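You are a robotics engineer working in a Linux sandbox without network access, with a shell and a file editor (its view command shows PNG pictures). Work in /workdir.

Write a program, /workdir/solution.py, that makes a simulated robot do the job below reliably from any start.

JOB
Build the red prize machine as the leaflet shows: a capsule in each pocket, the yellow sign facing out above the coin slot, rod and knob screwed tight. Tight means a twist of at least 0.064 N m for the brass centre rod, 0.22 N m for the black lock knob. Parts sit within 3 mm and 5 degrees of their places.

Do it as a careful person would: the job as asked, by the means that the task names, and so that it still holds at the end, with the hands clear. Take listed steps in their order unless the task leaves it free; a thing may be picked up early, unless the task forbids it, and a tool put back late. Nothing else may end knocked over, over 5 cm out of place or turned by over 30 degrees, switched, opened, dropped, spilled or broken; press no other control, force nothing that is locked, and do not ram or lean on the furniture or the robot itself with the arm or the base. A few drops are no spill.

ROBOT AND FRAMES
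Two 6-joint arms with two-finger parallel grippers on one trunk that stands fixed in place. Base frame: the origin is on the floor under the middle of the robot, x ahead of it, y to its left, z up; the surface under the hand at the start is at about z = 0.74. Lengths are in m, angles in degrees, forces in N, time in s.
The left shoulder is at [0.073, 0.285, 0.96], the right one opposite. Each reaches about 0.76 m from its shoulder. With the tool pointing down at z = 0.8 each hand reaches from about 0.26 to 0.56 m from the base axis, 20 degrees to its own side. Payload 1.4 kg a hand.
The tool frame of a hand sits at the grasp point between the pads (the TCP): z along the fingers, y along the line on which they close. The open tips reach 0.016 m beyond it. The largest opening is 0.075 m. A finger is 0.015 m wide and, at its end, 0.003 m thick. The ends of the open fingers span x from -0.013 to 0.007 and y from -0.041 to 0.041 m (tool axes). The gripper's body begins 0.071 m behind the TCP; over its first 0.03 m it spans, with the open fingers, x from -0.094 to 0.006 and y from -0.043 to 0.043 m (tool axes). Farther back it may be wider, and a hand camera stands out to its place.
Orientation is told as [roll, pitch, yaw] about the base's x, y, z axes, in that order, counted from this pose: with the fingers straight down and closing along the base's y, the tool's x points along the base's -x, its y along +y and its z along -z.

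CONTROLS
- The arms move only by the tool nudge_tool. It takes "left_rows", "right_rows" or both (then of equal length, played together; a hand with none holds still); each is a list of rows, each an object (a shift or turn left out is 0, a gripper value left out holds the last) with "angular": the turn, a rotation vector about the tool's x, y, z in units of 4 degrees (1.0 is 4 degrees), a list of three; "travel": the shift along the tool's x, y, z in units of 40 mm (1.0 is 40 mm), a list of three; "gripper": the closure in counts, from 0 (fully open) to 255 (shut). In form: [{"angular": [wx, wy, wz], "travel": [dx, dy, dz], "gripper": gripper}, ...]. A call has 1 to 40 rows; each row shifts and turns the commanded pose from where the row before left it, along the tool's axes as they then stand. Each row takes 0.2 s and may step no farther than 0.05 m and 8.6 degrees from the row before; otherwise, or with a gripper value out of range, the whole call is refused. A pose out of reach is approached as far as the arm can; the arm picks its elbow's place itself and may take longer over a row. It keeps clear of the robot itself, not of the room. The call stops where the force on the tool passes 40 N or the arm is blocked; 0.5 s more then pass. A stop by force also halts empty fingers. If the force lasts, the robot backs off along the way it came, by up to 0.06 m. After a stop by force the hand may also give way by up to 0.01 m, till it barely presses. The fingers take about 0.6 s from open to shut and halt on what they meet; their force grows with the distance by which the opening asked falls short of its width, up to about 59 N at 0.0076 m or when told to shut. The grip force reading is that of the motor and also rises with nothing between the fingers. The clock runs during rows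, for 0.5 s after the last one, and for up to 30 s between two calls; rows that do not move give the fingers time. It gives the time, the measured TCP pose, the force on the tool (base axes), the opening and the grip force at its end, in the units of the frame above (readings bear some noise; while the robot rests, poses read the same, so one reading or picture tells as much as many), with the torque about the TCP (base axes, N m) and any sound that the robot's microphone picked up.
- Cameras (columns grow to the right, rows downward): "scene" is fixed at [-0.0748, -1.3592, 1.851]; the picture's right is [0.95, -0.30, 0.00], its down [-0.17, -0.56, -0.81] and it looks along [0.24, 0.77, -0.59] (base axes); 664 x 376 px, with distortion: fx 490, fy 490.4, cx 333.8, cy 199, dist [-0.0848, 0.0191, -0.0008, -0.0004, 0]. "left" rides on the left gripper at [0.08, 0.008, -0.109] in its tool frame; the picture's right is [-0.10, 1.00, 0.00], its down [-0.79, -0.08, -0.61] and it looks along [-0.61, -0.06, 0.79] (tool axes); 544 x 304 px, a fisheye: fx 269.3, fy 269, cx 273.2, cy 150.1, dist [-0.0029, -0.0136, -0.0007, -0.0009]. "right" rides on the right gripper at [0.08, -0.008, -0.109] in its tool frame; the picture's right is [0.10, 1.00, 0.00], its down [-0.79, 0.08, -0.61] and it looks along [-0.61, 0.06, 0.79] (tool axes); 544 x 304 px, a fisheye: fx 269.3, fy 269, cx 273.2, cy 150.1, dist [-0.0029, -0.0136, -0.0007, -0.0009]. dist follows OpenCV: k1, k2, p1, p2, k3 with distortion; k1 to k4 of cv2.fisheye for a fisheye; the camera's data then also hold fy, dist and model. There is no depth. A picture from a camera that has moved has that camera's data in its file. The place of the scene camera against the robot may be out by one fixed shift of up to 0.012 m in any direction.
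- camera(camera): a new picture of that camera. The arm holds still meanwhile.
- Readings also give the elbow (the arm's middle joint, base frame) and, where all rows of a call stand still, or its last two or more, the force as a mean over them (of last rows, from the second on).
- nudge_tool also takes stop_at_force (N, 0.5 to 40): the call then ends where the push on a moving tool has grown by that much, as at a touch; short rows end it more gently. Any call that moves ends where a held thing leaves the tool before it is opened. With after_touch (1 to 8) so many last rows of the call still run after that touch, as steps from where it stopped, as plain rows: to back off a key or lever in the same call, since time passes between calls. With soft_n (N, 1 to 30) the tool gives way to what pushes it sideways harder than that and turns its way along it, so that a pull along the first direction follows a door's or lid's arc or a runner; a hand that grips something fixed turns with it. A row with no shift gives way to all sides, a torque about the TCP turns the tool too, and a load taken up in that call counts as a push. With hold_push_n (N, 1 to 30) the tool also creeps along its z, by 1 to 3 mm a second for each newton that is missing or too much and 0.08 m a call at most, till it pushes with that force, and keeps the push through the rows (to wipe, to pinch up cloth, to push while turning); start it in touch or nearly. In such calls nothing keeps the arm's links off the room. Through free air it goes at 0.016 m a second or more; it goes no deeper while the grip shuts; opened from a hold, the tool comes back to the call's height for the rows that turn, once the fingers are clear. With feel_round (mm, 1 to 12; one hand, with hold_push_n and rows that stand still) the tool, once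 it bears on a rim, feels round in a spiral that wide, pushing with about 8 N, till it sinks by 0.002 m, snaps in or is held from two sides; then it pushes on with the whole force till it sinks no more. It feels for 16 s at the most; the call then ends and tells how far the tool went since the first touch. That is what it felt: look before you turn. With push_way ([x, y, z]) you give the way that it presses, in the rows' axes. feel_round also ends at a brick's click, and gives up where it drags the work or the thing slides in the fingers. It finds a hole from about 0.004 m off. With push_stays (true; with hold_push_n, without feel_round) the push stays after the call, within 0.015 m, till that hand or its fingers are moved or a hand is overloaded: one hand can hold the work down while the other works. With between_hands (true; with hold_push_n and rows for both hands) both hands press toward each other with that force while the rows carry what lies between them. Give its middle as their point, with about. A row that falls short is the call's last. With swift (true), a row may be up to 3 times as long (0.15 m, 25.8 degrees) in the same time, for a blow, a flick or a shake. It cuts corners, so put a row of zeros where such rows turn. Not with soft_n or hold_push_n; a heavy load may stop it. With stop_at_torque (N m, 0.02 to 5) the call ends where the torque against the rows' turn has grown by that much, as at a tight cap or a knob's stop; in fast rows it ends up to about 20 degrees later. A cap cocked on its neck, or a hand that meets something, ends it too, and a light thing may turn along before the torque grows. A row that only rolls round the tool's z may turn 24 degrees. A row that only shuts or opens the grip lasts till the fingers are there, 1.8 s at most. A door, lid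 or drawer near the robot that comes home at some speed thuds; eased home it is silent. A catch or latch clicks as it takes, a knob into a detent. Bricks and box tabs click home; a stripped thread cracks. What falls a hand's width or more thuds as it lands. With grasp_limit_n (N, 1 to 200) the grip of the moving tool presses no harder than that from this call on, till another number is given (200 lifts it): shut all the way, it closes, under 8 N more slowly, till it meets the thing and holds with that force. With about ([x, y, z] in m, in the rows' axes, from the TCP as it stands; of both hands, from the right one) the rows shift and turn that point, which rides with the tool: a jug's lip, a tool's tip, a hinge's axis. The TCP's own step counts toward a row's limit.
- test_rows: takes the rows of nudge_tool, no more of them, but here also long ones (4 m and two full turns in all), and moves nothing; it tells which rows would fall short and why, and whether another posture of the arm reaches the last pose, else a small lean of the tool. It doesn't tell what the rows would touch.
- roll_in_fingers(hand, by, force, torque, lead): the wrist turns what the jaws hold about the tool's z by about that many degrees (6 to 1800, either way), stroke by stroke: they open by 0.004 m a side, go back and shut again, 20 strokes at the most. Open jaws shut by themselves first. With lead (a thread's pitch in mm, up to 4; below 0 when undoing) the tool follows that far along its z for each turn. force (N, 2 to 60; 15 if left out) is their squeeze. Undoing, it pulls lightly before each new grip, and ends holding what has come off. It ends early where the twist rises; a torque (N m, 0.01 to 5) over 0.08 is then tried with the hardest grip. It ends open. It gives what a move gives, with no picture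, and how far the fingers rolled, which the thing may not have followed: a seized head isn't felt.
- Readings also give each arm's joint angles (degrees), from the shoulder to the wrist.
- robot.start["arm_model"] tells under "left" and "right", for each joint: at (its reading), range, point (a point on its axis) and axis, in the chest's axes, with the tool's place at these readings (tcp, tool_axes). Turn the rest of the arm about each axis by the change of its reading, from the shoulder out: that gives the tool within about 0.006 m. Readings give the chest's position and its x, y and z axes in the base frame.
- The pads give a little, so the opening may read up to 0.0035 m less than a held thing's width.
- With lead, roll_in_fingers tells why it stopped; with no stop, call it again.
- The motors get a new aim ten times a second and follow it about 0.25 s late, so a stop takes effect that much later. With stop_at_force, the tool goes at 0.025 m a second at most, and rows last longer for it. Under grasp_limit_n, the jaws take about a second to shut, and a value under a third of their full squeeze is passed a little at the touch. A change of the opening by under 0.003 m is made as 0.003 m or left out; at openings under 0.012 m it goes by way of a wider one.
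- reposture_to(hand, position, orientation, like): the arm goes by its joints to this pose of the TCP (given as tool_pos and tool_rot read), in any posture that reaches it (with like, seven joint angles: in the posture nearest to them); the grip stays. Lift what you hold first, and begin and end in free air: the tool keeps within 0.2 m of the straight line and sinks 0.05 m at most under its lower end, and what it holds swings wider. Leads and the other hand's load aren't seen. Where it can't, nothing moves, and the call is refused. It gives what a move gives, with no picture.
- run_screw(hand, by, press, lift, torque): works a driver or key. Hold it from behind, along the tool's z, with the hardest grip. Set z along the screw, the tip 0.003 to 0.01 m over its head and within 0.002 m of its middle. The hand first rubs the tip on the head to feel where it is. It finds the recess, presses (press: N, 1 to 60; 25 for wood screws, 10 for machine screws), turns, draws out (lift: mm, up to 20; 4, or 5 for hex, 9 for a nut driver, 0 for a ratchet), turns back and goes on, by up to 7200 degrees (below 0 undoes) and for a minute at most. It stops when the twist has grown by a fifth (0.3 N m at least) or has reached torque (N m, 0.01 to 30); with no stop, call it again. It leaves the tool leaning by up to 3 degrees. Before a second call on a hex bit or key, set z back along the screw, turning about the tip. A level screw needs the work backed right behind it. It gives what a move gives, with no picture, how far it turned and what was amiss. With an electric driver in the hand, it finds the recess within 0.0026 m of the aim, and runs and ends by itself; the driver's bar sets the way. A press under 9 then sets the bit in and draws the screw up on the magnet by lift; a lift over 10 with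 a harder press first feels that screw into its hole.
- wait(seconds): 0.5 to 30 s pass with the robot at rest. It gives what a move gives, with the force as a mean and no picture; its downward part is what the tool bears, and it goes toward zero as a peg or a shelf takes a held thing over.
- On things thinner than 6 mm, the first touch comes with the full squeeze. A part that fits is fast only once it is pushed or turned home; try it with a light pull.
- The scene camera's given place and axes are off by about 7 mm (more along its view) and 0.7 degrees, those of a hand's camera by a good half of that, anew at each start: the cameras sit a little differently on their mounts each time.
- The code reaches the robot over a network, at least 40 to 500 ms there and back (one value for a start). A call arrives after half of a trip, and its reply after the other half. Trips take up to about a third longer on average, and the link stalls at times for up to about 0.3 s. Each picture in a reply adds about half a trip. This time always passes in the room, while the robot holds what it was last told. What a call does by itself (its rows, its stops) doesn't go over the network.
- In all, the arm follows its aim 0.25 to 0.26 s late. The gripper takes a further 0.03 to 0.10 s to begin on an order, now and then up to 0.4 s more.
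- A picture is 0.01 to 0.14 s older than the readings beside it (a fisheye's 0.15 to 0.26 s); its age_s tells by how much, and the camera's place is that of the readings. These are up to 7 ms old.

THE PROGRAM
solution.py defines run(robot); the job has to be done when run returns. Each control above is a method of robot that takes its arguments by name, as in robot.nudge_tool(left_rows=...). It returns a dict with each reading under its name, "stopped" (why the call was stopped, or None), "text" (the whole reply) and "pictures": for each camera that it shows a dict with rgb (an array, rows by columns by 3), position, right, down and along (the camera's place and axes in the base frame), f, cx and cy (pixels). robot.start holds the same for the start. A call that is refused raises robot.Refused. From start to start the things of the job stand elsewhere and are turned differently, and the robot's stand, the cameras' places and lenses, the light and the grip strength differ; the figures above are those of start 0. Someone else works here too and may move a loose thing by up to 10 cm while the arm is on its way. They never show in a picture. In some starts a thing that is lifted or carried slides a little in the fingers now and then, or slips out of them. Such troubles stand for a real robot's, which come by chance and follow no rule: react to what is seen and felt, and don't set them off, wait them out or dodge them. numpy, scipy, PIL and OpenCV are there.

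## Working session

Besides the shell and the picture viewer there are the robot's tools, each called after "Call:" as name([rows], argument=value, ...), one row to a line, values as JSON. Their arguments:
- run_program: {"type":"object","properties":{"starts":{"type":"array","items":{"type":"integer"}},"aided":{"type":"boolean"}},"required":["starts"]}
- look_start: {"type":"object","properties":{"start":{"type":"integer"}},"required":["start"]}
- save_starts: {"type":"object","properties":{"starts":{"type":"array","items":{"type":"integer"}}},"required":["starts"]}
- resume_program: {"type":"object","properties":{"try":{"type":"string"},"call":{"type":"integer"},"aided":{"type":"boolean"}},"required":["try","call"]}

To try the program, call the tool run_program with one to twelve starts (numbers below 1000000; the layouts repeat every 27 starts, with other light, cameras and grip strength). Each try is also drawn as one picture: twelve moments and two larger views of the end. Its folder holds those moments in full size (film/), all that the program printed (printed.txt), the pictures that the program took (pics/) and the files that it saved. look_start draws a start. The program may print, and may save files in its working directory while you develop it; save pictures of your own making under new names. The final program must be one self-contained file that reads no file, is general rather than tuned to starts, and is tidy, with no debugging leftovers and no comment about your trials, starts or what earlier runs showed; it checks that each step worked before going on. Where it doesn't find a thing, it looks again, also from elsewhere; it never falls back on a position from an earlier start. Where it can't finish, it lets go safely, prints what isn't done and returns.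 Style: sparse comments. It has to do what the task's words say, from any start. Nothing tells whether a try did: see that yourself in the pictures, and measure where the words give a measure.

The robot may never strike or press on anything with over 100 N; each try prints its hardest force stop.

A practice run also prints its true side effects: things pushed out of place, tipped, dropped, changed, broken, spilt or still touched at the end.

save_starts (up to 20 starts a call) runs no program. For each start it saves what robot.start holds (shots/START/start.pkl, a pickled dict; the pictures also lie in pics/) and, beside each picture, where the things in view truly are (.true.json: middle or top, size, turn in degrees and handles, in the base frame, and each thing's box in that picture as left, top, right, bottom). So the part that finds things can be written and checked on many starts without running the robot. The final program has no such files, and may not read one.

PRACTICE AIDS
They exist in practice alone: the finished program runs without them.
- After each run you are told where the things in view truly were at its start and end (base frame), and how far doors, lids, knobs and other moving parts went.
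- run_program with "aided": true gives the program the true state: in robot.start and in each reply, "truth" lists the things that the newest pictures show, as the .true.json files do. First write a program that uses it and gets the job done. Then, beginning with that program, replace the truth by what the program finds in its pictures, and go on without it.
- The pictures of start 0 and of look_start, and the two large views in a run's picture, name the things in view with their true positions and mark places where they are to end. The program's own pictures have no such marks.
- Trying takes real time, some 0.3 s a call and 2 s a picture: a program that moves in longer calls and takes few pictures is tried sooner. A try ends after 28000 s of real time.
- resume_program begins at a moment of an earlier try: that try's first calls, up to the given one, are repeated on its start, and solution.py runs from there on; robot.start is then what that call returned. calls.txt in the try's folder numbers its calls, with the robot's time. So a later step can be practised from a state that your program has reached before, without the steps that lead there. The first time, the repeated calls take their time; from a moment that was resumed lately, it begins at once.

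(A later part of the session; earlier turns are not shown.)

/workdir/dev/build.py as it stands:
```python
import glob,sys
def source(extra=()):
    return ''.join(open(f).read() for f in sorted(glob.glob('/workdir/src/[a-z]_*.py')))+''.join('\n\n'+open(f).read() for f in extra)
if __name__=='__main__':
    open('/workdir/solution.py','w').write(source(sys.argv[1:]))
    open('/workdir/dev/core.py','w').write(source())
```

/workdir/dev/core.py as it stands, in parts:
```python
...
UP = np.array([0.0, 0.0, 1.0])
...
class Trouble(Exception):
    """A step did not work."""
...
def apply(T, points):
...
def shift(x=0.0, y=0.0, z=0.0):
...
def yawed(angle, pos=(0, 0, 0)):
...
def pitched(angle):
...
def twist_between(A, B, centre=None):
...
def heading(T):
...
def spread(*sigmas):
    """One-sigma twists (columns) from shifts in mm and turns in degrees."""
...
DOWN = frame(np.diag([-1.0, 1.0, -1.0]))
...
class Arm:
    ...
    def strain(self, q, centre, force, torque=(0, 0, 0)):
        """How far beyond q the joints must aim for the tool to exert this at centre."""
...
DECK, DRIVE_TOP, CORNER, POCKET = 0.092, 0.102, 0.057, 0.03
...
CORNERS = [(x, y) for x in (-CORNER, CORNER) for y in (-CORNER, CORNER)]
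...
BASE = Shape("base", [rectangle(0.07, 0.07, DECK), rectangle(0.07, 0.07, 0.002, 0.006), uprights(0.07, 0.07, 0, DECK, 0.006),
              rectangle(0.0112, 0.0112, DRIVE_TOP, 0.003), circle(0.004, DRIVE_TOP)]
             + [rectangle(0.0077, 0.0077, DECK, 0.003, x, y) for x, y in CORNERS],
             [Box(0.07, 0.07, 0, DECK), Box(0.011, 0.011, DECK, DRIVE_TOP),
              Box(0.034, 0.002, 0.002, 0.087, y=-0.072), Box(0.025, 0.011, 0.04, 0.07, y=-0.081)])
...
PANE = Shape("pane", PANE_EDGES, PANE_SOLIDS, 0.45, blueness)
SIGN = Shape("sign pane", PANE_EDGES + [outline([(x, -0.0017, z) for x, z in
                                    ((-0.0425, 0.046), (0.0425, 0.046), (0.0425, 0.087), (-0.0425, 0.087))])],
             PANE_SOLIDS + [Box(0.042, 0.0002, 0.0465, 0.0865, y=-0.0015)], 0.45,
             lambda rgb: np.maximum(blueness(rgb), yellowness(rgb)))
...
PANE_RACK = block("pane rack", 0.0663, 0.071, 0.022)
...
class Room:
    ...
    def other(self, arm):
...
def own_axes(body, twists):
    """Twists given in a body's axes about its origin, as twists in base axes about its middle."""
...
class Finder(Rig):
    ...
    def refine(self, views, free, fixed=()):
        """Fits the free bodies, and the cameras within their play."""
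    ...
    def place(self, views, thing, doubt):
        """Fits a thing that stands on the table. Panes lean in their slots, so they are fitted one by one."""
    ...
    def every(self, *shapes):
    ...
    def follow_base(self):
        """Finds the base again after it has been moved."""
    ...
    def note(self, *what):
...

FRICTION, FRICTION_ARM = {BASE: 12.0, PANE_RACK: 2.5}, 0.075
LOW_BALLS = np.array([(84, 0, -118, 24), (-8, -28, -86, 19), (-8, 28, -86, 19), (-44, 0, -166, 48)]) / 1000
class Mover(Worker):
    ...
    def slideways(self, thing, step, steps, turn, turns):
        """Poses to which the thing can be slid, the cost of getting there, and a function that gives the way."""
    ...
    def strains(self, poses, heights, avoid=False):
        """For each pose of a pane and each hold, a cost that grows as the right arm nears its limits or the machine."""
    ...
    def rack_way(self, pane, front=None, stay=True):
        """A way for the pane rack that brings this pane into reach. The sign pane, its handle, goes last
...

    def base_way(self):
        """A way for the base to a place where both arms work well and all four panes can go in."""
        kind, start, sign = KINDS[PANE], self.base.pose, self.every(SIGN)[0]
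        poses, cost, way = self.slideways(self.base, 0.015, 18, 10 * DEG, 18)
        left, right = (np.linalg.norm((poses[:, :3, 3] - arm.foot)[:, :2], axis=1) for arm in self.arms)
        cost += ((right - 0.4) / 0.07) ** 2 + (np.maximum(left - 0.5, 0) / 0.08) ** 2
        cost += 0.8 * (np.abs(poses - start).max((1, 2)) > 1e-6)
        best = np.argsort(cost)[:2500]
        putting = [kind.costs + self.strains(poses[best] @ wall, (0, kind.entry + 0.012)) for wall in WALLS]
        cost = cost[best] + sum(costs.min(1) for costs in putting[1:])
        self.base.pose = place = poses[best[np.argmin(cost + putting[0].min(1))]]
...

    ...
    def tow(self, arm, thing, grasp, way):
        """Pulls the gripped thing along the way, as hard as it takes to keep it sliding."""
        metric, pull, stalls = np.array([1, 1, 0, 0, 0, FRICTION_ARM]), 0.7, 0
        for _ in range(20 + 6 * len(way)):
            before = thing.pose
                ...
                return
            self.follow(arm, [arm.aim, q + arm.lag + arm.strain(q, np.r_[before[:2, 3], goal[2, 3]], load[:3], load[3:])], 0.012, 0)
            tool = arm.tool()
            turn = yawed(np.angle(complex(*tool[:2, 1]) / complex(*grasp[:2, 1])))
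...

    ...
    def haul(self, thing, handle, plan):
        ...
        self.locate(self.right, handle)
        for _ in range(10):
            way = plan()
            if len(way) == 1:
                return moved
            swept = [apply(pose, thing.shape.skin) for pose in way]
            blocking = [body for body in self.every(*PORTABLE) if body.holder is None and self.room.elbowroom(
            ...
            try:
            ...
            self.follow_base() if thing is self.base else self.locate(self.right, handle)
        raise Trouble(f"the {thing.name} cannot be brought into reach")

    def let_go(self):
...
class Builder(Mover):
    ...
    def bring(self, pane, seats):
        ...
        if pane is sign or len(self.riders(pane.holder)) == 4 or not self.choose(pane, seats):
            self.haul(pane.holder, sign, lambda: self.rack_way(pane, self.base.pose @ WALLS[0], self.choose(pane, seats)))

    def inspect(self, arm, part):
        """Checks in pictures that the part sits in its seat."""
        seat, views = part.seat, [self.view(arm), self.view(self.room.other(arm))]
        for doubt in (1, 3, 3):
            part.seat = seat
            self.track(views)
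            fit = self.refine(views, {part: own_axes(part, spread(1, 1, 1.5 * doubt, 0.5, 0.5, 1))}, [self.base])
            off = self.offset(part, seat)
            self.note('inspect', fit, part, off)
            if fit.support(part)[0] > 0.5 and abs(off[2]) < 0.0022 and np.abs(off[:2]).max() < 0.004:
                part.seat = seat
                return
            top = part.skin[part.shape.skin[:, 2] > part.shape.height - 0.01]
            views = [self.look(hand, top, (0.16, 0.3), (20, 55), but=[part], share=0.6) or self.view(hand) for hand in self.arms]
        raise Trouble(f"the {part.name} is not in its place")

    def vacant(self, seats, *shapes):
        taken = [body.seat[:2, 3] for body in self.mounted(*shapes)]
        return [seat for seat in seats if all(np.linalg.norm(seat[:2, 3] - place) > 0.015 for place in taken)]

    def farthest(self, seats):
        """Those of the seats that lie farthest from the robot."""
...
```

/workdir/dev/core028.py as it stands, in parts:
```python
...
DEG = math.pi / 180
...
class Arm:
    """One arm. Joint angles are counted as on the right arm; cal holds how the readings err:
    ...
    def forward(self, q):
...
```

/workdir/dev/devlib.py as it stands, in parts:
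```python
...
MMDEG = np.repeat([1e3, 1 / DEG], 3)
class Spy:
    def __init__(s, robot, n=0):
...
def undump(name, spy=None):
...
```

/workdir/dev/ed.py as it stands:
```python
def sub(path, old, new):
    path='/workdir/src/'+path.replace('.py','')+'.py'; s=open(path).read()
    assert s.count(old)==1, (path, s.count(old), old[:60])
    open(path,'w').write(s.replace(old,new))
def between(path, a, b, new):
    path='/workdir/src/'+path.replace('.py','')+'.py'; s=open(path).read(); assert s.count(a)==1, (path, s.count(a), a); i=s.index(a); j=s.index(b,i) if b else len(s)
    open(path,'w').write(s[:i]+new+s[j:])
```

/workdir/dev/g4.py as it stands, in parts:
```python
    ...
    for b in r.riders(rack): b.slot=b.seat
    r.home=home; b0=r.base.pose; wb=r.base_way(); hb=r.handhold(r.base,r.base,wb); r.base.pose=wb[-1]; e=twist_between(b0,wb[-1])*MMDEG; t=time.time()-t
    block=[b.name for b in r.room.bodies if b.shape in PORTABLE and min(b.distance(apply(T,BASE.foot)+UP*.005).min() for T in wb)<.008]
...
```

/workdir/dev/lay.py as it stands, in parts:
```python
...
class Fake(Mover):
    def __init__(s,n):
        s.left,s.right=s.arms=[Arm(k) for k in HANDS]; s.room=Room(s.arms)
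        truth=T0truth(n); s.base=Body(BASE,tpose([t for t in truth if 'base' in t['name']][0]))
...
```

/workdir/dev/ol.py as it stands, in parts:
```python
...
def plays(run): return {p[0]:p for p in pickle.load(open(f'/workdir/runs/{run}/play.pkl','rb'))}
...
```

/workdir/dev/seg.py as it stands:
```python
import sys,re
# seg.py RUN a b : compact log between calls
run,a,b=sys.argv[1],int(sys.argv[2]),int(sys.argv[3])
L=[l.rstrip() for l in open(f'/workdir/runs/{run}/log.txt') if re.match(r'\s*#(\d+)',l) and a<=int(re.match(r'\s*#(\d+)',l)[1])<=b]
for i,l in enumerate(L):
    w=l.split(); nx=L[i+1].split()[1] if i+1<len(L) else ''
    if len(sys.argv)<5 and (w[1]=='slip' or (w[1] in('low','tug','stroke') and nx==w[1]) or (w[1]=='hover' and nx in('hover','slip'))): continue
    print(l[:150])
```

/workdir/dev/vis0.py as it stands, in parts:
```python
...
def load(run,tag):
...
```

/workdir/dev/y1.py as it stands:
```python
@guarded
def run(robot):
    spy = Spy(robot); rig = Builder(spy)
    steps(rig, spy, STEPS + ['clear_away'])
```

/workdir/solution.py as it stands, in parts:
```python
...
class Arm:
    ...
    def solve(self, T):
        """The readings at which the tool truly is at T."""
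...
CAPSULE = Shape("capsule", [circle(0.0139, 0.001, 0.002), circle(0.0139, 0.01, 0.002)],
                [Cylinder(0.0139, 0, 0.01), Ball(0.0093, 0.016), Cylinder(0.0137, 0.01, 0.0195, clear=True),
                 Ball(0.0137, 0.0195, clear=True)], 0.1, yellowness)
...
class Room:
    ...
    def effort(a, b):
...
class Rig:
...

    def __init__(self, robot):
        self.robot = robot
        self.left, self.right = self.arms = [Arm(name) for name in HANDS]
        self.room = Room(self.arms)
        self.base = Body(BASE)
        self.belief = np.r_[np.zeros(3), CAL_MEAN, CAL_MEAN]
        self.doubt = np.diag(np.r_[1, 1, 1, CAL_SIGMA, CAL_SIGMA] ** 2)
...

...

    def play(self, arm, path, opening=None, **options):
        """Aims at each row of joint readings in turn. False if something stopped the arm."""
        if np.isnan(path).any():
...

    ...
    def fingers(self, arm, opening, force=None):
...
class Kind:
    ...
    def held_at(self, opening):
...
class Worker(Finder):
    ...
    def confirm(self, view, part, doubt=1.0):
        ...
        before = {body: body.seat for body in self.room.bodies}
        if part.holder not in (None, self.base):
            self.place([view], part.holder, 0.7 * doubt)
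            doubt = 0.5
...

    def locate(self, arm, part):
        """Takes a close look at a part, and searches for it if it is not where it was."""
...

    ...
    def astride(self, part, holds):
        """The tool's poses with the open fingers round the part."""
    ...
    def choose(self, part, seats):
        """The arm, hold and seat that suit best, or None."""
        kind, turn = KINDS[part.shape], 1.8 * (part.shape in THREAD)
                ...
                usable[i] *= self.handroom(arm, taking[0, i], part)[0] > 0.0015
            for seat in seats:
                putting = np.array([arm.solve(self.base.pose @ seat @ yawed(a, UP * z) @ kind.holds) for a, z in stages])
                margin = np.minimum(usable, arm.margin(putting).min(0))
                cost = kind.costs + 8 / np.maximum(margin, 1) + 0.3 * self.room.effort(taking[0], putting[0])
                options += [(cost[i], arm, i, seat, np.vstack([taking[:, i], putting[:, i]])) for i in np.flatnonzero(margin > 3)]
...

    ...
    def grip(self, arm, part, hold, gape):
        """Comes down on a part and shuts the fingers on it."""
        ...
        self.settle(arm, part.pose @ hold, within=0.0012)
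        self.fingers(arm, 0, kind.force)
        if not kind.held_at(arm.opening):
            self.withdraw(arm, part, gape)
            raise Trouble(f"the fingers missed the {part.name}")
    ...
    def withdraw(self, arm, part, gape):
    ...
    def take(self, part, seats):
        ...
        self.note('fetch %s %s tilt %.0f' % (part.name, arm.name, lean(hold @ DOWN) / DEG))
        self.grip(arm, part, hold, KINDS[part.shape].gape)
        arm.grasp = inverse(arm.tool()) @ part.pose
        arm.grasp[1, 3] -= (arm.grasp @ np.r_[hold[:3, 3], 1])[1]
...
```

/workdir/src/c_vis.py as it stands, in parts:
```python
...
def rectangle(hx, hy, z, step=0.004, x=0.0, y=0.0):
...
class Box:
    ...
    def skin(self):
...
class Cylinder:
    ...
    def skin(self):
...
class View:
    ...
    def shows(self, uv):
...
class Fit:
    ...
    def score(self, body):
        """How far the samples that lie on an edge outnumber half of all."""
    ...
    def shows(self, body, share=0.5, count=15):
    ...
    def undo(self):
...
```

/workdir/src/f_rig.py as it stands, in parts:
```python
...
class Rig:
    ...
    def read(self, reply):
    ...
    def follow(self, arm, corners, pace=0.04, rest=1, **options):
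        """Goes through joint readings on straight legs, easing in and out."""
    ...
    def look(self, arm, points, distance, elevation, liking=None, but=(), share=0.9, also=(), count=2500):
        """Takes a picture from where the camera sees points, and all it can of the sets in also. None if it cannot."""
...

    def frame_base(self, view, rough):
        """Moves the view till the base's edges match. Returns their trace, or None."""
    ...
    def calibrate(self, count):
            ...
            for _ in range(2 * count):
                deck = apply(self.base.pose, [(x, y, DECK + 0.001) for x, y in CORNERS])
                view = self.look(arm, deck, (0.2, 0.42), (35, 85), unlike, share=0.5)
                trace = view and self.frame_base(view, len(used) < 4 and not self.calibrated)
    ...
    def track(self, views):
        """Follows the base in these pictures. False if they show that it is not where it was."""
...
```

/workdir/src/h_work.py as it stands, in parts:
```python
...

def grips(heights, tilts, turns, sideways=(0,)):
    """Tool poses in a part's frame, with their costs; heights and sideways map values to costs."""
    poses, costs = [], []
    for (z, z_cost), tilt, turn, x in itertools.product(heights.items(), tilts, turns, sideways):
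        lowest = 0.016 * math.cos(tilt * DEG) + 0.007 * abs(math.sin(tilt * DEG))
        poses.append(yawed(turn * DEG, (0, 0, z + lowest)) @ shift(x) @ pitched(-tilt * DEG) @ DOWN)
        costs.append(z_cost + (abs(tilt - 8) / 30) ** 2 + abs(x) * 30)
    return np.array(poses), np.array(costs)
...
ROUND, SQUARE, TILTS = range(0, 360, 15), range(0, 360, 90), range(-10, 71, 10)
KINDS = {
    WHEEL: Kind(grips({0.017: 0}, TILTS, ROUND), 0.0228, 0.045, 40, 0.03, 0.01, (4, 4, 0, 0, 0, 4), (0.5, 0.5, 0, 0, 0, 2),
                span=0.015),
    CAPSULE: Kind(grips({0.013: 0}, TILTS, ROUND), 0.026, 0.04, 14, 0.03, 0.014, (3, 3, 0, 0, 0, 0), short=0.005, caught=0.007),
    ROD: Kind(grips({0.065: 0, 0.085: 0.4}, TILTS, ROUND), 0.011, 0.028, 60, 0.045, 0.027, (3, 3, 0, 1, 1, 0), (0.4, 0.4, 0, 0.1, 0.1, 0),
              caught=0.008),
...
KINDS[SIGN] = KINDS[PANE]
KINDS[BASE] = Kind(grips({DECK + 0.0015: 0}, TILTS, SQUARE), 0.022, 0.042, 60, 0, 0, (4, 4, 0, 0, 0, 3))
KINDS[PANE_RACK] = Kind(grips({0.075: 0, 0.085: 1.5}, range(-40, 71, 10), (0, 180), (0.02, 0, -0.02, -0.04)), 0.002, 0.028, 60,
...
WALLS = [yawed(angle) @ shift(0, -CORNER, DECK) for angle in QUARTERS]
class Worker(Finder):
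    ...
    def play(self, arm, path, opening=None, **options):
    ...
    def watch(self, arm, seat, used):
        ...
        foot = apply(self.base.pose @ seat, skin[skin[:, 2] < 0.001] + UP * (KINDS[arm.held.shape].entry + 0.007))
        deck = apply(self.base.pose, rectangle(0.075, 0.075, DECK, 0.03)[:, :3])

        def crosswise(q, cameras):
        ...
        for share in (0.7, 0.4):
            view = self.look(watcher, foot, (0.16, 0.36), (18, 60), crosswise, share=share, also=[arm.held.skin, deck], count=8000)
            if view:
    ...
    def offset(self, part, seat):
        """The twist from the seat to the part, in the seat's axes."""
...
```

View /tmp/a.png

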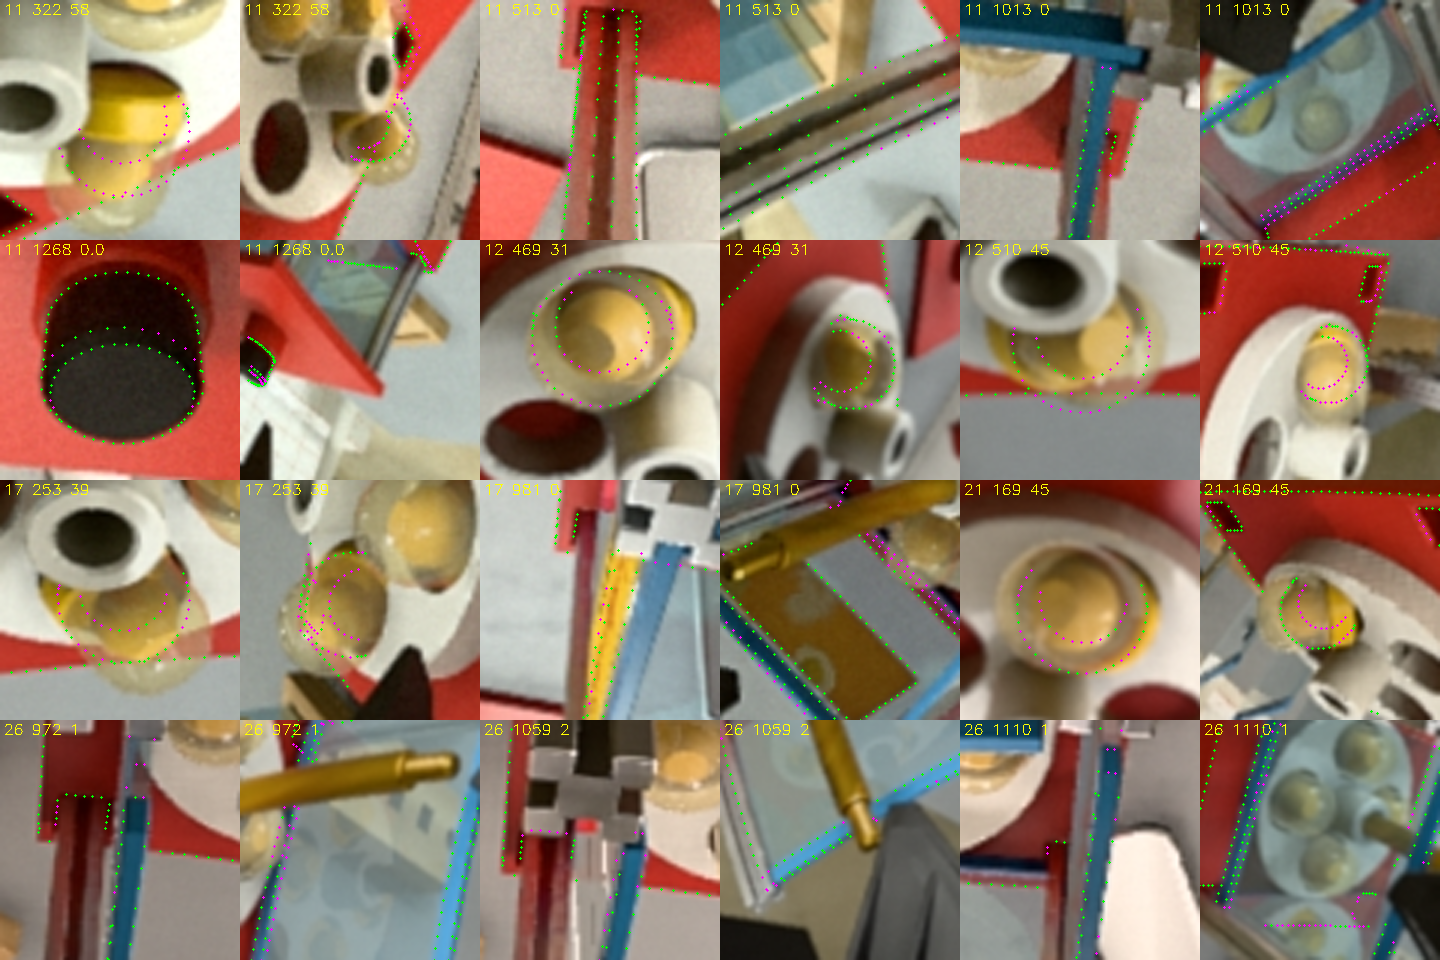

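```bash
cd /workdir && for a in "11 305 323" "12 452 470" "12 494 511" "17 236 254" "21 152 170" "8 320 339"; do set -- $a; echo "== $1"; python3 dev/seg.py 028_start$1 $2 $3 v | grep -v "^#[0-9]* confirm" | cut -c1-120; done
```

```text
== 11
#310 slip -11(-0) -17(7) -1(11) -4(15)
#310 hover capsule 0.51/3 0.50/2 0.3 0.7 7.1 0.4 0.2 0.1 err -0.4 -1.7 17.4 tilt 1
#316 slip -5(7) -15(8) 3(12) -6(15)
#316 hover capsule 0.25/1 0.23/1 0.0 0.4 6.7 1.0 1.4 -0.2
#317 low 2.0 -2.3 0.4 -1.3 0.1 0.6 -0.0
#322 inspect capsule 0.68/2 0.60/2 0.3 0.7 -0.0 -0.1 0.0 0.0 err -5.6 -2.9 5.5 tilt 58
== 12
#456 slip -18(4) 16(10) 16(10) -8(15)
#456 hover capsule 0.58/32 0.77/43 -0.5 1.1 6.9 -0.5 0.7 0.6
#462 slip -32(1) -21(6) 17(12) -9(15)
#462 hover capsule 0.61/34 0.75/41 -0.5 0.7 6.9 -1.4 0.6 -0.2
#463 low 2.0 -1.1 -0.2 6.4 -0.5 0.2 -0.0
#464 low -2.0 -0.1 0.8 -0.7 0.1 0.0 -0.1
#469 inspect capsule 0.94/7 0.64/5 0.8 -0.1 -0.0 0.0 0.1 -0.0 err -3.7 3.3 4.5 tilt 31
== 12
#495 slip -1(-0) 5(6) 6(12) -4(15)
#495 hover capsule 0.45/7 0.66/26 1.3 -0.9 7.2 -3.1 0.7 0.2 err -2.5 0.3 10.3 tilt 3
#498 slip -15(-5) -5(8) 3(11) -5(15)
#498 hover capsule 0.60/13 0.59/18 1.2 -0.4 6.7 0.9 -0.6 -1.1
#504 slip -21(-2) -16(6) 10(13) -10(15)
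#504 hover capsule 0.75/23 0.69/30 1.4 -0.2 6.4 -1.6 -1.3 0.5
#505 low 2.0 -1.5 1.4 0.5 0.1 0.3 0.1
#510 inspect capsule 0.50/3 0.70/5 -0.6 -1.2 -0.0 0.1 -0.0 -0.0 err 4.3 4.7 5.5 tilt 45
== 17
#239 slip 6(0) -4(7) 12(11) 1(15)
#239 hover capsule 0.53/13 0.69/37 1.4 1.0 6.9 -1.2 -3.2 -0.6 err -1.7 -0.6 10.6 tilt 3
#244 slip -29(-2) 3(10) 2(10) -5(15)
#244 hover capsule 0.51/16 0.64/35 -1.6 1.7 7.9 -2.2 -1.0 0.1 err -2.5 -3.4 18.6 tilt 1
#247 slip -6(5) -10(5) 3(11) -5(15)
#247 hover capsule 0.55/18 0.59/24 0.8 -1.3 7.0 0.4 2.7 0.2
#248 low 2.0 -1.1 -1.4 0.3 -0.0 0.3 0.1
#253 inspect capsule 0.41/3 0.44/3 -0.7 -0.6 -0.0 0.1 -0.0 0.0 err 6.0 -3.2 5.5 tilt 39
== 21
#156 hover capsule 0.50/38 0.61/40 -0.5 -0.8 18.7 -0.5 0.2 0.1 err -0.4 0.9 -0.2 tilt 5
#160 slip 3(-0) 4(6) 5(7) -0(15)
#160 hover capsule 0.51/28 0.74/39 0.8 -1.1 11.1 -1.1 -4.7 -0.4 err 0.7 0.1 6.4 tilt 5
#163 slip -6(0) -26(5) 12(11) -3(15)
#163 hover capsule 0.47/26 0.79/43 0.7 0.9 6.8 -0.4 -1.3 0.2 err -0.9 0.1 17.7 tilt 3
#164 low 2.0 0.6 -0.9 5.7 -0.2 -0.2 0.2
#169 inspect capsule 0.73/5 0.61/4 1.1 0.2 -0.0 -0.0 0.0 0.0 err 3.1 5.6 5.5 tilt 45
== 8
#321 slip 10(0) -5(5) 7(11) 1(15)
#321 hover capsule 0.41/17 0.68/44 -0.7 1.8 17.6 -0.3 -0.7 -0.4 err -0.5 0.0 -0.1 tilt 1
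#327 slip 5(-0) 4(7) 7(13) -0(15)
#327 hover capsule 0.55/15 0.94/30 -0.6 1.7 6.0 3.1 2.4 0.8 err 1.4 -1.3 12.5 tilt 2
#332 slip -11(5) -21(7) 10(10) -7(15)
#332 hover capsule 0.40/16 0.82/45 -0.7 1.1 7.3 -1.4 -0.5 0.1
#333 low 2.0 -0.4 1.8 2.4 0.1 -0.1 -0.3
#338 inspect capsule 0.52/4 0.44/3 -0.8 -0.6 -0.0 0.1 -0.1 0.0 err -3.6 1.5 5.5 tilt 41
```

```bash
cd /workdir && cat > /tmp/e4.py <<'E'
exec(open('/workdir/dev/ed.py').read())
between('j_job','    def inspect(self','    def vacant(self','''    def inspect(self, arm, part):
        """Checks in pictures that the part sits in its seat, and not next to it."""
        seat, views = part.seat, [self.view(arm), self.view(self.room.other(arm))]
        for _ in range(4):
            if not self.track(views):
                self.follow_base()
            fits, misses = [], []
            for doubt in (1, 4):
                fits.append(self.refine(views, {part: own_axes(part, spread(doubt, doubt, 1.5 * doubt, 0.5, 0.5, 1))}, [self.base]))
                self.note('inspect' if doubt == 1 else 'wide', fits[-1], part, self.offset(part, seat))
                misses.append(np.linalg.norm(self.offset(part, seat)[:3]))
                fits[-1].undo()
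            astray = misses[0] > 0.0033 or misses[1] > 0.0055 and fits[1].score(part) > fits[0].score(part) + 20
            if fits[0].shows(part) and not astray:
                return
            top = part.skin[part.shape.skin[:, 2] > part.shape.height - 0.01]
            views = [self.look(hand, top, (0.16, 0.3), (25, 60), lambda q, cameras: self.room.rng.uniform(0, 0.6, len(q)),
                               [part], 0.6, [self.deck()]) or self.view(hand) for hand in self.arms]
        raise Trouble(f"the {part.name} is not in its place")

''')
sub('h_work','''        deck = apply(self.base.pose, rectangle(0.075, 0.075, DECK, 0.03)[:, :3])
''','')
sub('h_work','also=[arm.held.skin, deck]','also=[arm.held.skin, self.deck()]')
sub('f_rig','''                deck = apply(self.base.pose, [(x, y, DECK + 0.001) for x, y in CORNERS])
                view = self.look(arm, deck, (0.2''','''                view = self.look(arm, self.deck(), (0.2''')
sub('f_rig','''    def frame_base(self''','''    def deck(self):
        return apply(self.base.pose, rectangle(0.072, 0.072, DECK + 0.001, 0.03)[:, :3])

    def frame_base(self''')
sub('h_work','grips({0.013: 0}, TILTS, ROUND)','grips({0.013: 0, 0.017: 4}, TILTS, ROUND)')
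E
python3 /tmp/e4.py; python3 dev/seg.py 028_start10 66 135 v | cut -c1-100 | grep -v "^#[0-9]* low"| head -70; cat dev/tugs.py
```

```text
#72 base base 0.90/293 err 0.0 -0.0 0.0 tilt 0
#72 drag base right tilt 50: 7 of 26
#76 confirm base 0.84/203 err 0.0 -0.0 0.0 tilt 0
#80 tug 0.71 5.6 1 0.0 0.0 -0.7 0.3 0.0 0.0
#81 tug 0.83 1.0 1 0.0 -0.0 -0.7 0.8 0.1 0.0
#82 tug 0.86 4.9 1 0.0 0.0 -1.4 0.5 0.2 -0.0
#83 tug 0.88 4.9 2 -0.0 -0.0 -1.3 0.5 0.7 -0.0
#84 tug 0.92 4.5 2 -0.0 0.0 -1.8 0.5 0.7 -0.0
#85 tug 0.87 8.0 2 0.0 -0.0 -1.5 0.2 0.9 -0.0
#86 tug 0.96 2.5 3 0.0 0.0 -1.3 0.8 0.4 -0.0
#87 tug 0.95 6.5 3 0.0 0.0 -1.2 0.6 0.7 -0.0
#88 tug 0.96 5.5 3 0.0 -0.0 -0.5 0.3 0.4 -0.0
#89 tug 1.01 4.2 4 0.0 0.0 -0.6 0.6 0.9 -0.0
#90 tug 0.97 7.6 4 0.0 -0.0 -0.5 0.6 1.0 -0.0
#91 tug 0.97 5.9 5 0.0 -0.0 -1.1 0.9 1.3 -0.0
  #92 nudge_tool stopped in row 4 (right hand): the held thing left the tool
#92 tug 0.82 34.5 5 0.0 -0.0 -1.2 -2.3 -3.2 0.0
#98 base base 0.27/90 err 0.0 0.0 0.0 tilt 0
#98 base base 0.88/283 err 0.0 0.0 0.0 tilt 0
#98 drag base left tilt 50: 9 of 24
#102 confirm base 0.77/190 err 0.0 0.0 0.0 tilt 0
#106 tug 0.71 5.8 1 0.0 0.0 1.4 0.5 0.4 0.0
#107 tug 0.79 2.5 1 0.0 0.0 2.1 0.7 0.3 -0.0
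#108 tug 0.87 2.8 2 0.0 -0.0 1.0 0.7 0.2 -0.0
#109 tug 0.90 5.2 2 0.0 0.0 2.0 0.6 -0.2 -0.0
#110 tug 0.91 5.3 2 -0.0 0.0 1.5 0.3 -0.4 0.0
#111 tug 0.96 4.3 3 0.0 0.0 1.0 0.7 -0.1 -0.0
#112 tug 0.99 4.7 3 0.0 0.0 1.4 0.8 -0.4 -0.0
#113 tug 1.01 5.1 3 0.0 0.0 1.0 0.4 0.1 -0.0
#114 tug 1.03 5.2 4 0.0 0.0 0.1 1.0 -0.1 -0.0
  #115 nudge_tool stopped in row 4 (left hand): the held thing left the tool
#115 tug 0.88 22.7 4 0.0 0.0 -2.7 -1.5 0.6 0.0
#120 base base 0.11/28 err 0.0 -0.0 0.0 tilt 0
#120 base base 0.95/227 err 0.0 0.0 0.0 tilt 0
#120 drag base left tilt 60: 21 of 21
#125 confirm base 0.24/58 err -0.0 -0.0 0.0 tilt 0
#125 trouble the base is not under the hand
#127 base base 0.17/53 err -0.0 0.0 0.0 tilt 0
#127 base base 0.96/264 err -0.0 0.0 0.0 tilt 0
#127 drag base left tilt 50: 17 of 17
#130 confirm base 0.80/206 err -0.0 0.0 0.0 tilt 0
import sys,glob,numpy as np
what=sys.argv[1]
for f in sorted(sum([glob.glob(f'/workdir/runs/{a}*/log.txt') for a in sys.argv[2:]],[]),key=lambda s:(int(s.split('start')[1].split('/')[0]),s)):
    D=[]
    for l in open(f):
        w=l.split()
        if len(w)>1 and w[1]=='drag': D.append([w,[]])
        if len(w)>1 and w[1]=='tug': D[-1][1].append([float(x) for x in w[2:11]])
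    out=[]
    for w,v in D:
        if w[2]==what and v:
            v=np.array(v); out.append('%s %s%s n%d p%.2f z%.0f/%.0f j%.0f'%(w[0],w[-6][0],w[-4],len(v),np.median(v[:,0]),v[:,5].min(),v[:,5].max(),v[:,1].max()))
    if out: print(f.split('/')[-2],' | '.join(out))
```

```bash
cd /workdir && python3 dev/tugs.py base 028; python3 dev/tugs.py pane 028; python3 - <<'E'
import pickle,numpy as np
CORE='/workdir/dev/core028.py'
exec(open('/workdir/dev/ol.py').read())
P=plays('028_start12'); a=Arm('right'); prev=None
L=[l.split() for l in open('/workdir/runs/028_start12/log.txt') if l[0]=='#']
for i,w in enumerate(L):
    if w[1]=='tug' and (L[i-1][1]!='tug' or L[i+1][1]!='tug'):
        p=P[int(w[0][1:])]; T=Arm(p[1]).forward(p[4]); print(w[0],p[1],T[:2,3]*1e3,'%.0f'%(math.atan2(T[1,1],T[0,1])/DEG))
E
```

```text
028_start0 #53 r10: n20 p1.02 z0/2 j7
028_start5 #74 r30: n39 p1.31 z-13/2 j14 | #125 r10: n11 p1.18 z-3/-1 j9
028_start7 #52 l10: n15 p1.22 z-1/-0 j8
028_start8 #70 l40: n45 p1.29 z-2/1 j12
028_start10 #72 r50: n13 p0.92 z-2/-0 j34 | #98 l50: n10 p0.91 z-3/2 j23 | #127 l50: n24 p1.13 z-16/-2 j29 | #171 l40: n21 p1.04 z-1/2 j13 | #207 r60: n7 p0.83 z-14/-0 j6 | #229 r60: n7 p0.82 z-13/0 j6 | #253 r60: n6 p0.74 z-7/0 j10 | #274 r60: n7 p0.80 z-10/0 j6
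028_start11 #75 r40: n27 p1.22 z-2/4 j11 | #113 r20: n32 p1.15 z-6/1 j11
028_start12 #71 r50: n46 p1.37 z-12/2 j43 | #129 r20: n35 p0.99 z-0/4 j11 | #176 r30: n28 p0.96 z0/4 j9 | #215 r20: n80 p0.86 z-0/4 j13 | #307 r30: n30 p0.97 z-2/2 j10 | #349 r20: n9 p1.19 z-2/-0 j10
028_start13 #56 r30: n30 p1.33 z-11/3 j8 | #97 r10: n10 p1.10 z-1/1 j13
028_start15 #52 l20: n20 p1.29 z-9/1 j29 | #84 l10: n10 p1.20 z-1/0 j10
028_start17 #53 r10: n19 p0.97 z0/2 j6 | #83 r10: n13 p0.99 z1/2 j8
028_start21 #53 r30: n17 p1.10 z1/3 j13
028_start26 #82 l30: n116 p0.84 z-3/1 j13
028_start0 #544 r20: n8 p0.71 z-2/-1 j7
028_start5 #674 r40: n23 p0.55 z0/2 j8 | #831 r30: n15 p0.41 z-5/-3 j10
028_start8 #813 r60: n40 p1.50 z-2/-0 j6 | #989 r50: n34 p0.73 z-9/-7 j12 | #1087 r40: n4 p0.54 z-10/-8 j14
028_start11 #630 r30: n19 p1.47 z-14/-12 j7 | #667 r20: n14 p0.66 z-3/-1 j7 | #1020 r10: n22 p0.45 z-3/-1 j10
028_start13 #607 r70: n23 p0.92 z-0/2 j7 | #793 r30: n10 p0.49 z-3/-2 j8
028_start17 #682 r40: n27 p0.81 z-2/-0 j8 | #884 r10: n19 p0.37 z-2/0 j10 | #916 r0: n3 p0.68 z-3/0 j7
028_start21 #605 r10: n8 p0.60 z0/0 j9
028_start26 #713 r10: n8 p0.58 z-2/0 j8
#79 right [684.3 -87.7] 87
#124 right [ 494.6 -110.7] 77
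#137 right [ 506.7 -117.7] 77
#171 right [ 507.8 -106. ] 156
#183 right [ 510.7 -103.9] 155
#210 right [ 497.5 -114.4] 76
#223 right [ 505.5 -113.9] 76
#302 right [504.6 -95.4] 156
#315 right [ 512.7 -100.5] 154
#344 right [ 498.5 -110.9] 76
#356 right [ 499.5 -111.2] 87
#364 right [484.3 -89.8] 86
```

```bash
cd /workdir && python3 dev/build.py dev/devlib.py dev/y1.py && cat > /tmp/di.py <<'E'
exec(open('/workdir/dev/ol.py').read())
n,r=undump('/workdir/runs/028_start12/ck_prepare.pkl')
B=r.base.pose; print(B[:2,3],heading(B)/DEG)
self=r
for x,y,a in ((.484,-.09,0),(.500,-.112,-10),(.505,-.104,70),(.5,-.112,-10)):
    r.base.pose=yawed(heading(B)+a*DEG,B[:3,3]+[x-.484,y+.09,0])
    kind, start, sign = KINDS[PANE], self.base.pose, self.every(SIGN)[0]
    poses, cost, way = self.slideways(self.base, 0.015, 18, 10 * DEG, 18)
    left, right = (np.linalg.norm((poses[:, :3, 3] - arm.foot)[:, :2], axis=1) for arm in self.arms)
    cost += ((right - 0.4) / 0.07) ** 2 + (np.maximum(left - 0.5, 0) / 0.08) ** 2
    mv=(np.abs(poses - start).max((1, 2)) > 1e-6)
    cost += 0.8 * mv
    best = np.argsort(cost)[:2500]
    putting = [kind.costs + self.strains(poses[best] @ wall, (0, kind.entry + 0.012)) for wall in WALLS]
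    c0=cost[best]
    cost = cost[best] + sum(costs.min(1) for costs in putting[1:])
    self.base.pose = place = poses[best[np.argmin(cost + putting[0].min(1))]]
    stand = self.rack_way(self.every(PANE)[-1])[-1]
    if self.astray(stand) > 0.8:
        stand = self.rack_way(sign)[-1]
    taking = self.strains(stand[None] @ sign.slot, (0, 0.055), True)
    self.base.pose = start
    c2=(putting[0] + taking).min(1); c3=15 * np.linalg.norm(poses[best, :3, 3] - place[:3, 3], axis=1)
    i=np.argmin(cost+c2+c3); j=np.flatnonzero(~mv[best])[0]
    print('place',twist_between(start,place)*MMDEG,'stand',twist_between(r.home,stand)*MMDEG,'hold',taking.argmin(),taking.min())
    for k in (j,i): print('  ',twist_between(start,poses[best[k]])*MMDEG,'%.2f %.2f %.2f %.2f'%(c0[k],cost[k]-c0[k],c2[k],c3[k]))
E
python3 /tmp/di.py
```

```text
[ 0.48 -0.1 ] 85.69396850291292
place [ 0. -0.  0.  0.  0.  0.] stand [-30. -20.   0.   0.   0.  25.] hold 40 0.31361495638832765
   [ 0. -0.  0.  0.  0.  0.] 3.24 3.51 4.14 0.00
   [ 0. -0.  0.  0.  0.  0.] 3.24 3.51 4.14 0.00
place [-15.  30.   0.   0.   0.  10.] stand [-30. -20.   0.   0.   0.  25.] hold 40 0.31361495638832765
   [0. 0. 0. 0. 0. 0.] 4.54 3.62 3.67 0.50
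   [-15.  30.   0.   0.   0.  10.] 4.11 3.56 4.15 0.00
place [0. 0. 0. 0. 0. 0.] stand [-30.  20.   0.   0.   0. -25.] hold 46 0.36722664617451467
   [0. 0. 0. 0. 0. 0.] 4.47 4.23 4.01 0.00
   [0. 0. 0. 0. 0. 0.] 4.47 4.23 4.01 0.00
place [-15.  30.   0.   0.   0.  10.] stand [-30. -20.   0.   0.   0.  25.] hold 40 0.31361495638832765
   [0. 0. 0. 0. 0. 0.] 4.54 3.62 3.67 0.50
   [-15.  30.   0.   0.   0.  10.] 4.11 3.56 4.15 0.00
```

```bash
cd /workdir && python3 - <<'E'
import pickle
for run,a,b in (('028_start5',104,122),('028_start13',82,95),('028_start10',214,224)):
    P={p[0]:p for p in pickle.load(open(f'/workdir/runs/{run}/play.pkl','rb'))}
    print(run)
    for l in open(f'/workdir/runs/{run}/log.txt'):
        w=l.split()
        if l[0]=='#' and w[1]=='tug' and a<=int(w[0][1:])<=b: p=P[int(w[0][1:])]; print(w[0],*w[2:5],*w[7:10],'|',p[5],'%.1f'%(p[-1]*1e3))
E
```

```text
028_start5
#104 1.39 2.7 8 -2.3 -0.0 0.6 | [14.9, 1.3, 2.8] 22.0
#105 1.37 6.8 8 -3.3 0.2 0.4 | [16.7, 1.2, 5.0] 22.0
#106 1.43 3.7 8 -4.0 0.3 0.7 | [16.7, 2.6, 2.5] 22.0
#107 1.52 2.4 9 -5.2 0.0 0.8 | [16.2, 0.4, 6.0] 22.0
#108 1.53 5.5 9 -6.7 0.1 0.5 | [14.4, 0.9, 5.6] 22.0
#109 1.54 5.7 9 -8.8 0.1 0.7 | [14.1, 1.5, 5.7] 22.0
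#110 1.58 4.3 10 -11.1 -0.7 1.2 | [13.5, -7.0, 8.0] 22.0
#111 1.66 2.7 10 -11.5 0.0 1.3 | [14.7, -4.6, 5.5] 22.0
#112 1.68 5.1 10 -12.4 0.0 0.7 | [12.9, -9.9, 8.8] 22.0
#113 1.61 8.8 10 -12.8 -0.2 0.3 | [12.2, -10.1, 10.9] 22.0
#114 1.54 9.0 11 -11.3 0.2 -0.4 | [12.6, -1.9, 8.4] 22.0
#115 1.39 11.8 11 -11.6 0.3 -0.3 | [12.0, -2.1, 9.2] 22.0
#116 1.29 10.2 12 -11.4 0.4 -0.2 | [13.5, 2.1, 7.9] 22.0
#117 1.27 6.8 13 -13.2 -0.1 0.5 | [12.8, -2.1, 10.7] 22.0
#118 1.27 5.9 13 -11.7 0.4 0.6 | [12.0, 1.9, 8.6] 22.0
#119 1.34 3.1 -1 -13.4 -0.4 0.9 | [12.1, -2.9, 8.4] 22.0
#120 1.34 5.9 -1 -11.7 0.6 0.8 | [11.2, 4.3, 7.5] 22.0
028_start13
#82 1.46 8.0 7 -10.7 0.1 0.2 | [13.4, 0.3, 6.7] 21.8
#83 1.39 8.5 7 -9.5 0.1 0.0 | [12.4, 2.3, 7.6] 21.8
#84 1.37 6.7 8 -10.7 -0.1 0.2 | [12.3, -1.6, 8.0] 21.8
#85 1.33 7.6 8 -9.4 0.2 0.2 | [14.9, 2.8, 4.9] 21.8
#86 1.33 6.2 9 -10.8 -0.3 0.4 | [11.4, -1.7, 6.1] 21.8
#87 1.33 5.8 9 -10.9 0.1 0.5 | [11.0, 2.2, 8.3] 21.8
#88 1.34 5.7 9 -10.5 -0.1 0.4 | [13.3, -0.3, 7.6] 21.8
#89 1.33 6.3 10 -10.9 -0.3 0.4 | [13.4, 0.4, 8.4] 22.1
#90 1.36 5.0 10 -10.6 -0.1 0.7 | [12.3, 0.2, 6.9] 21.8
#91 1.37 5.7 -1 -10.2 -0.4 0.5 | [13.6, 1.0, 7.7] 21.8
#92 1.41 4.3 -1 -10.0 -0.0 0.4 | [13.4, 2.5, 7.5] 21.8
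028_start10
#217 0.73 4.7 1 -0.5 0.4 0.5 | [3.9, 3.2, 0.1] 22.4
#218 0.77 4.5 2 -0.7 0.3 0.6 | [3.7, 4.6, -1.7] 23.0
#219 0.80 4.6 2 -0.6 0.3 0.4 | [2.4, 2.1, -1.0] 23.4
#220 0.83 5.1 2 -0.8 0.1 0.1 | [2.5, 1.2, -0.1] 24.0
#221 0.85 5.2 3 -0.1 0.2 0.1 | [-0.8, -0.4, 2.8] 24.3
#222 0.85 6.0 3 -1.2 0.3 0.2 | [0.6, -0.8, 1.2] 24.6
#223 0.97 0.9 4 -13.5 -0.5 2.2 | [0.2, -0.2, -0.1] 0.0
```

```bash
cd /workdir && cat > /tmp/e5.py <<'E'
exec(open('/workdir/dev/ed.py').read())
sub('i_move','FRICTION, FRICTION_ARM = {BASE: 12.0, PANE_RACK: 2.5}, 0.075','FRICTION, RELIEF, FRICTION_ARM = {BASE: 8.0, PANE_RACK: 2.5}, {BASE: 12.0, PANE_RACK: 0.0}, 0.075')
sub('i_move','''"""Pulls the gripped thing along the way, as hard as it takes to keep it sliding."""
        metric, pull, stalls = np.array([1, 1, 0, 0, 0, FRICTION_ARM]), 0.7, 0''','''"""Pulls the gripped thing along the way, as hard as it takes to keep it sliding.
        The hand bears some of the base's weight, or it would tip."""
        metric, pull, stalls = np.array([1, 1, 0, 0, 0, FRICTION_ARM]), 0.5, 0''')
sub('i_move','''            self.follow(arm, [arm.aim, q + arm.lag + arm.strain(q, np.r_[before[:2, 3], goal[2, 3]], load[:3], load[3:])], 0.012, 0)
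''','''            strain = arm.strain(q, np.r_[before[:2, 3], goal[2, 3]], load[:3] + UP * RELIEF[thing.shape], load[3:])
            if not self.follow(arm, [arm.aim, q + arm.lag + strain], 0.012, 0):
                return
''')
sub('i_move','''    def base_way(self):
        """A way for the base to a place where both arms work well and all four panes can go in."""''','''    def base_way(self, tries):
        """A way for the base to a place where both arms work well and all four panes can go in.
        With every try, more has to be gained by it."""''')
sub('i_move','cost += 0.8 * (np.abs(poses - start)','cost += (0.8 + 0.6 * tries) * (np.abs(poses - start)')
sub('i_move','''        for _ in range(10):
            way = plan()
            if len(way) == 1:
                return moved
''','''        for tries in range(12):
            way = plan(tries)
            if len(way) == 1:
                break
''')
sub('i_move','''        raise Trouble(f"the {thing.name} cannot be brought into reach")
''','''        return moved
''')
sub('j_job','lambda: self.rack_way(','lambda _: self.rack_way(')
sub('h_work','''def grips(heights, tilts, turns, sideways=(0,)):
    """Tool poses in a part's frame, with their costs; heights and sideways map values to costs."""''','''def grips(heights, tilts, turns, sideways=(0,), by_tips=False):
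    """Tool poses in a part's frame, with their costs; heights maps the fingertips' heights to costs."""''')
sub('h_work','''        lowest = 0.016 * math.cos(tilt * DEG) + 0.007 * abs(math.sin(tilt * DEG))
        poses.append(yawed(turn * DEG, (0, 0, z + lowest)) @ shift(x) @ pitched(-tilt * DEG) @ DOWN)
''','''        tool = pitched(-tilt * DEG) @ DOWN
        tip = apply(tool, (-0.007 * np.sign(tilt), 0, 0.016))
        poses.append(yawed(turn * DEG) @ shift(x - by_tips * max(tip[0], 0), 0, z - tip[2]) @ tool)
''')
sub('h_work','grips({DECK + 0.0015: 0}, TILTS, SQUARE)','grips({DECK + 0.0015: 0}, TILTS, SQUARE, by_tips=True)')
E
python3 /tmp/e5.py; sed -i 's/r.base_way()/r.base_way(0)/' dev/g4.py; python3 - <<'E'
exec(open('/workdir/dev/ol.py').read())
for t in (-10,0,10,30,50,70):
    tool = pitched(-t * DEG) @ DOWN
    print(t,apply(tool,[(-.007,0,.016),(.007,0,.016)]).ravel()*1e3, 16*math.cos(t*DEG)+7*abs(math.sin(t*DEG)))
E
```

```text
-10 [  4.12   0.   -16.97  -9.67   0.   -14.54] 16.97246129186384
0 [  7.   0. -16.  -7.   0. -16.] 16.0
10 [  9.67   0.   -14.54  -4.12   0.   -16.97] 16.97246129186384
30 [ 14.06   0.   -10.36   1.94   0.   -17.36] 17.356406460551018
50 [ 16.76   0.    -4.92   7.76   0.   -15.65] 15.646912856817476
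70 [ 17.43   0.     1.11  12.64   0.   -12.05] 12.05017063871206
```

```bash
cd /workdir && cat > /tmp/e6.py <<'E'
exec(open('/workdir/dev/ed.py').read())
sub('h_work','(-0.007 * np.sign(tilt), 0, 0.016)','(0.007 * np.sign(tilt), 0, 0.016)')
sub('h_work','''    def play(self, arm, path, opening=None, **options):
        through = super()''','''    def __init__(self, robot):
        super().__init__(robot)
        self.tried = []

    def play(self, arm, path, opening=None, **options):
        through = super()''')
between('h_work','''        if part.holder not in (None, self.base):
            self.place(''','    def locate(self','''        seen = True
        if part.holder not in (None, self.base):
            fit = self.place([view], part.holder, 0.7 * doubt)
            self.note('holder', fit, part.holder)
            seen, doubt = fit.shows(part.holder, 0.4), 0.5
        fit = self.refine([view], {part: own_axes(part, doubt * KINDS[part.shape].loose)})
        self.note('confirm', fit, part)
        if seen and fit.shows(part, 0.42 if part.shape is CAPSULE else 0.5):
            return True
        for body, seat in before.items():
            body.seat = seat
        return False

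''')
sub('h_work','''            for seat in seats:
                putting =''','''            stale = sum(2 * np.exp(-(self.room.effort(taking[0], q) / 0.08) ** 2) for *key, q in self.tried if key == [part, arm])
            for seat in seats:
                putting =''')
sub('h_work','cost = kind.costs + 8 / np.maximum(margin, 1)','cost = kind.costs + stale + 8 / np.maximum(margin, 1)')
sub('h_work','"""The arm, hold and seat that suit best, or None."""','"""The arm, hold and seat that suit best, or None. Holds already tried count as worse."""')
sub('h_work','''        self.grip(arm, part, hold, KINDS[part.shape].gape)
''','''        self.tried.append((part, arm, arm.solve(self.astride(part, hold))))
        self.grip(arm, part, hold, KINDS[part.shape].gape)
''')
sub('h_work','''        self.fingers(arm, 0, kind.force)
        if not kind.held_at(arm.opening):
            self.withdraw(arm, part, gape)''','''        if np.linalg.norm((arm.tool() - part.pose @ hold)[:3, 3]) < 0.005:
            self.fingers(arm, 0, kind.force)
        if not kind.held_at(arm.opening):
            self.withdraw(arm, part, gape)''')
E
python3 /tmp/e6.py; sed -i 's/s.room=Room(s.arms)$/s.room=Room(s.arms); s.tried=[]/' dev/lay.py; python3 dev/build.py dev/devlib.py dev/y1.py; python3 -m pyflakes solution.py 2>&1 | head
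```

```text
python3.13: No module named pyflakes
```

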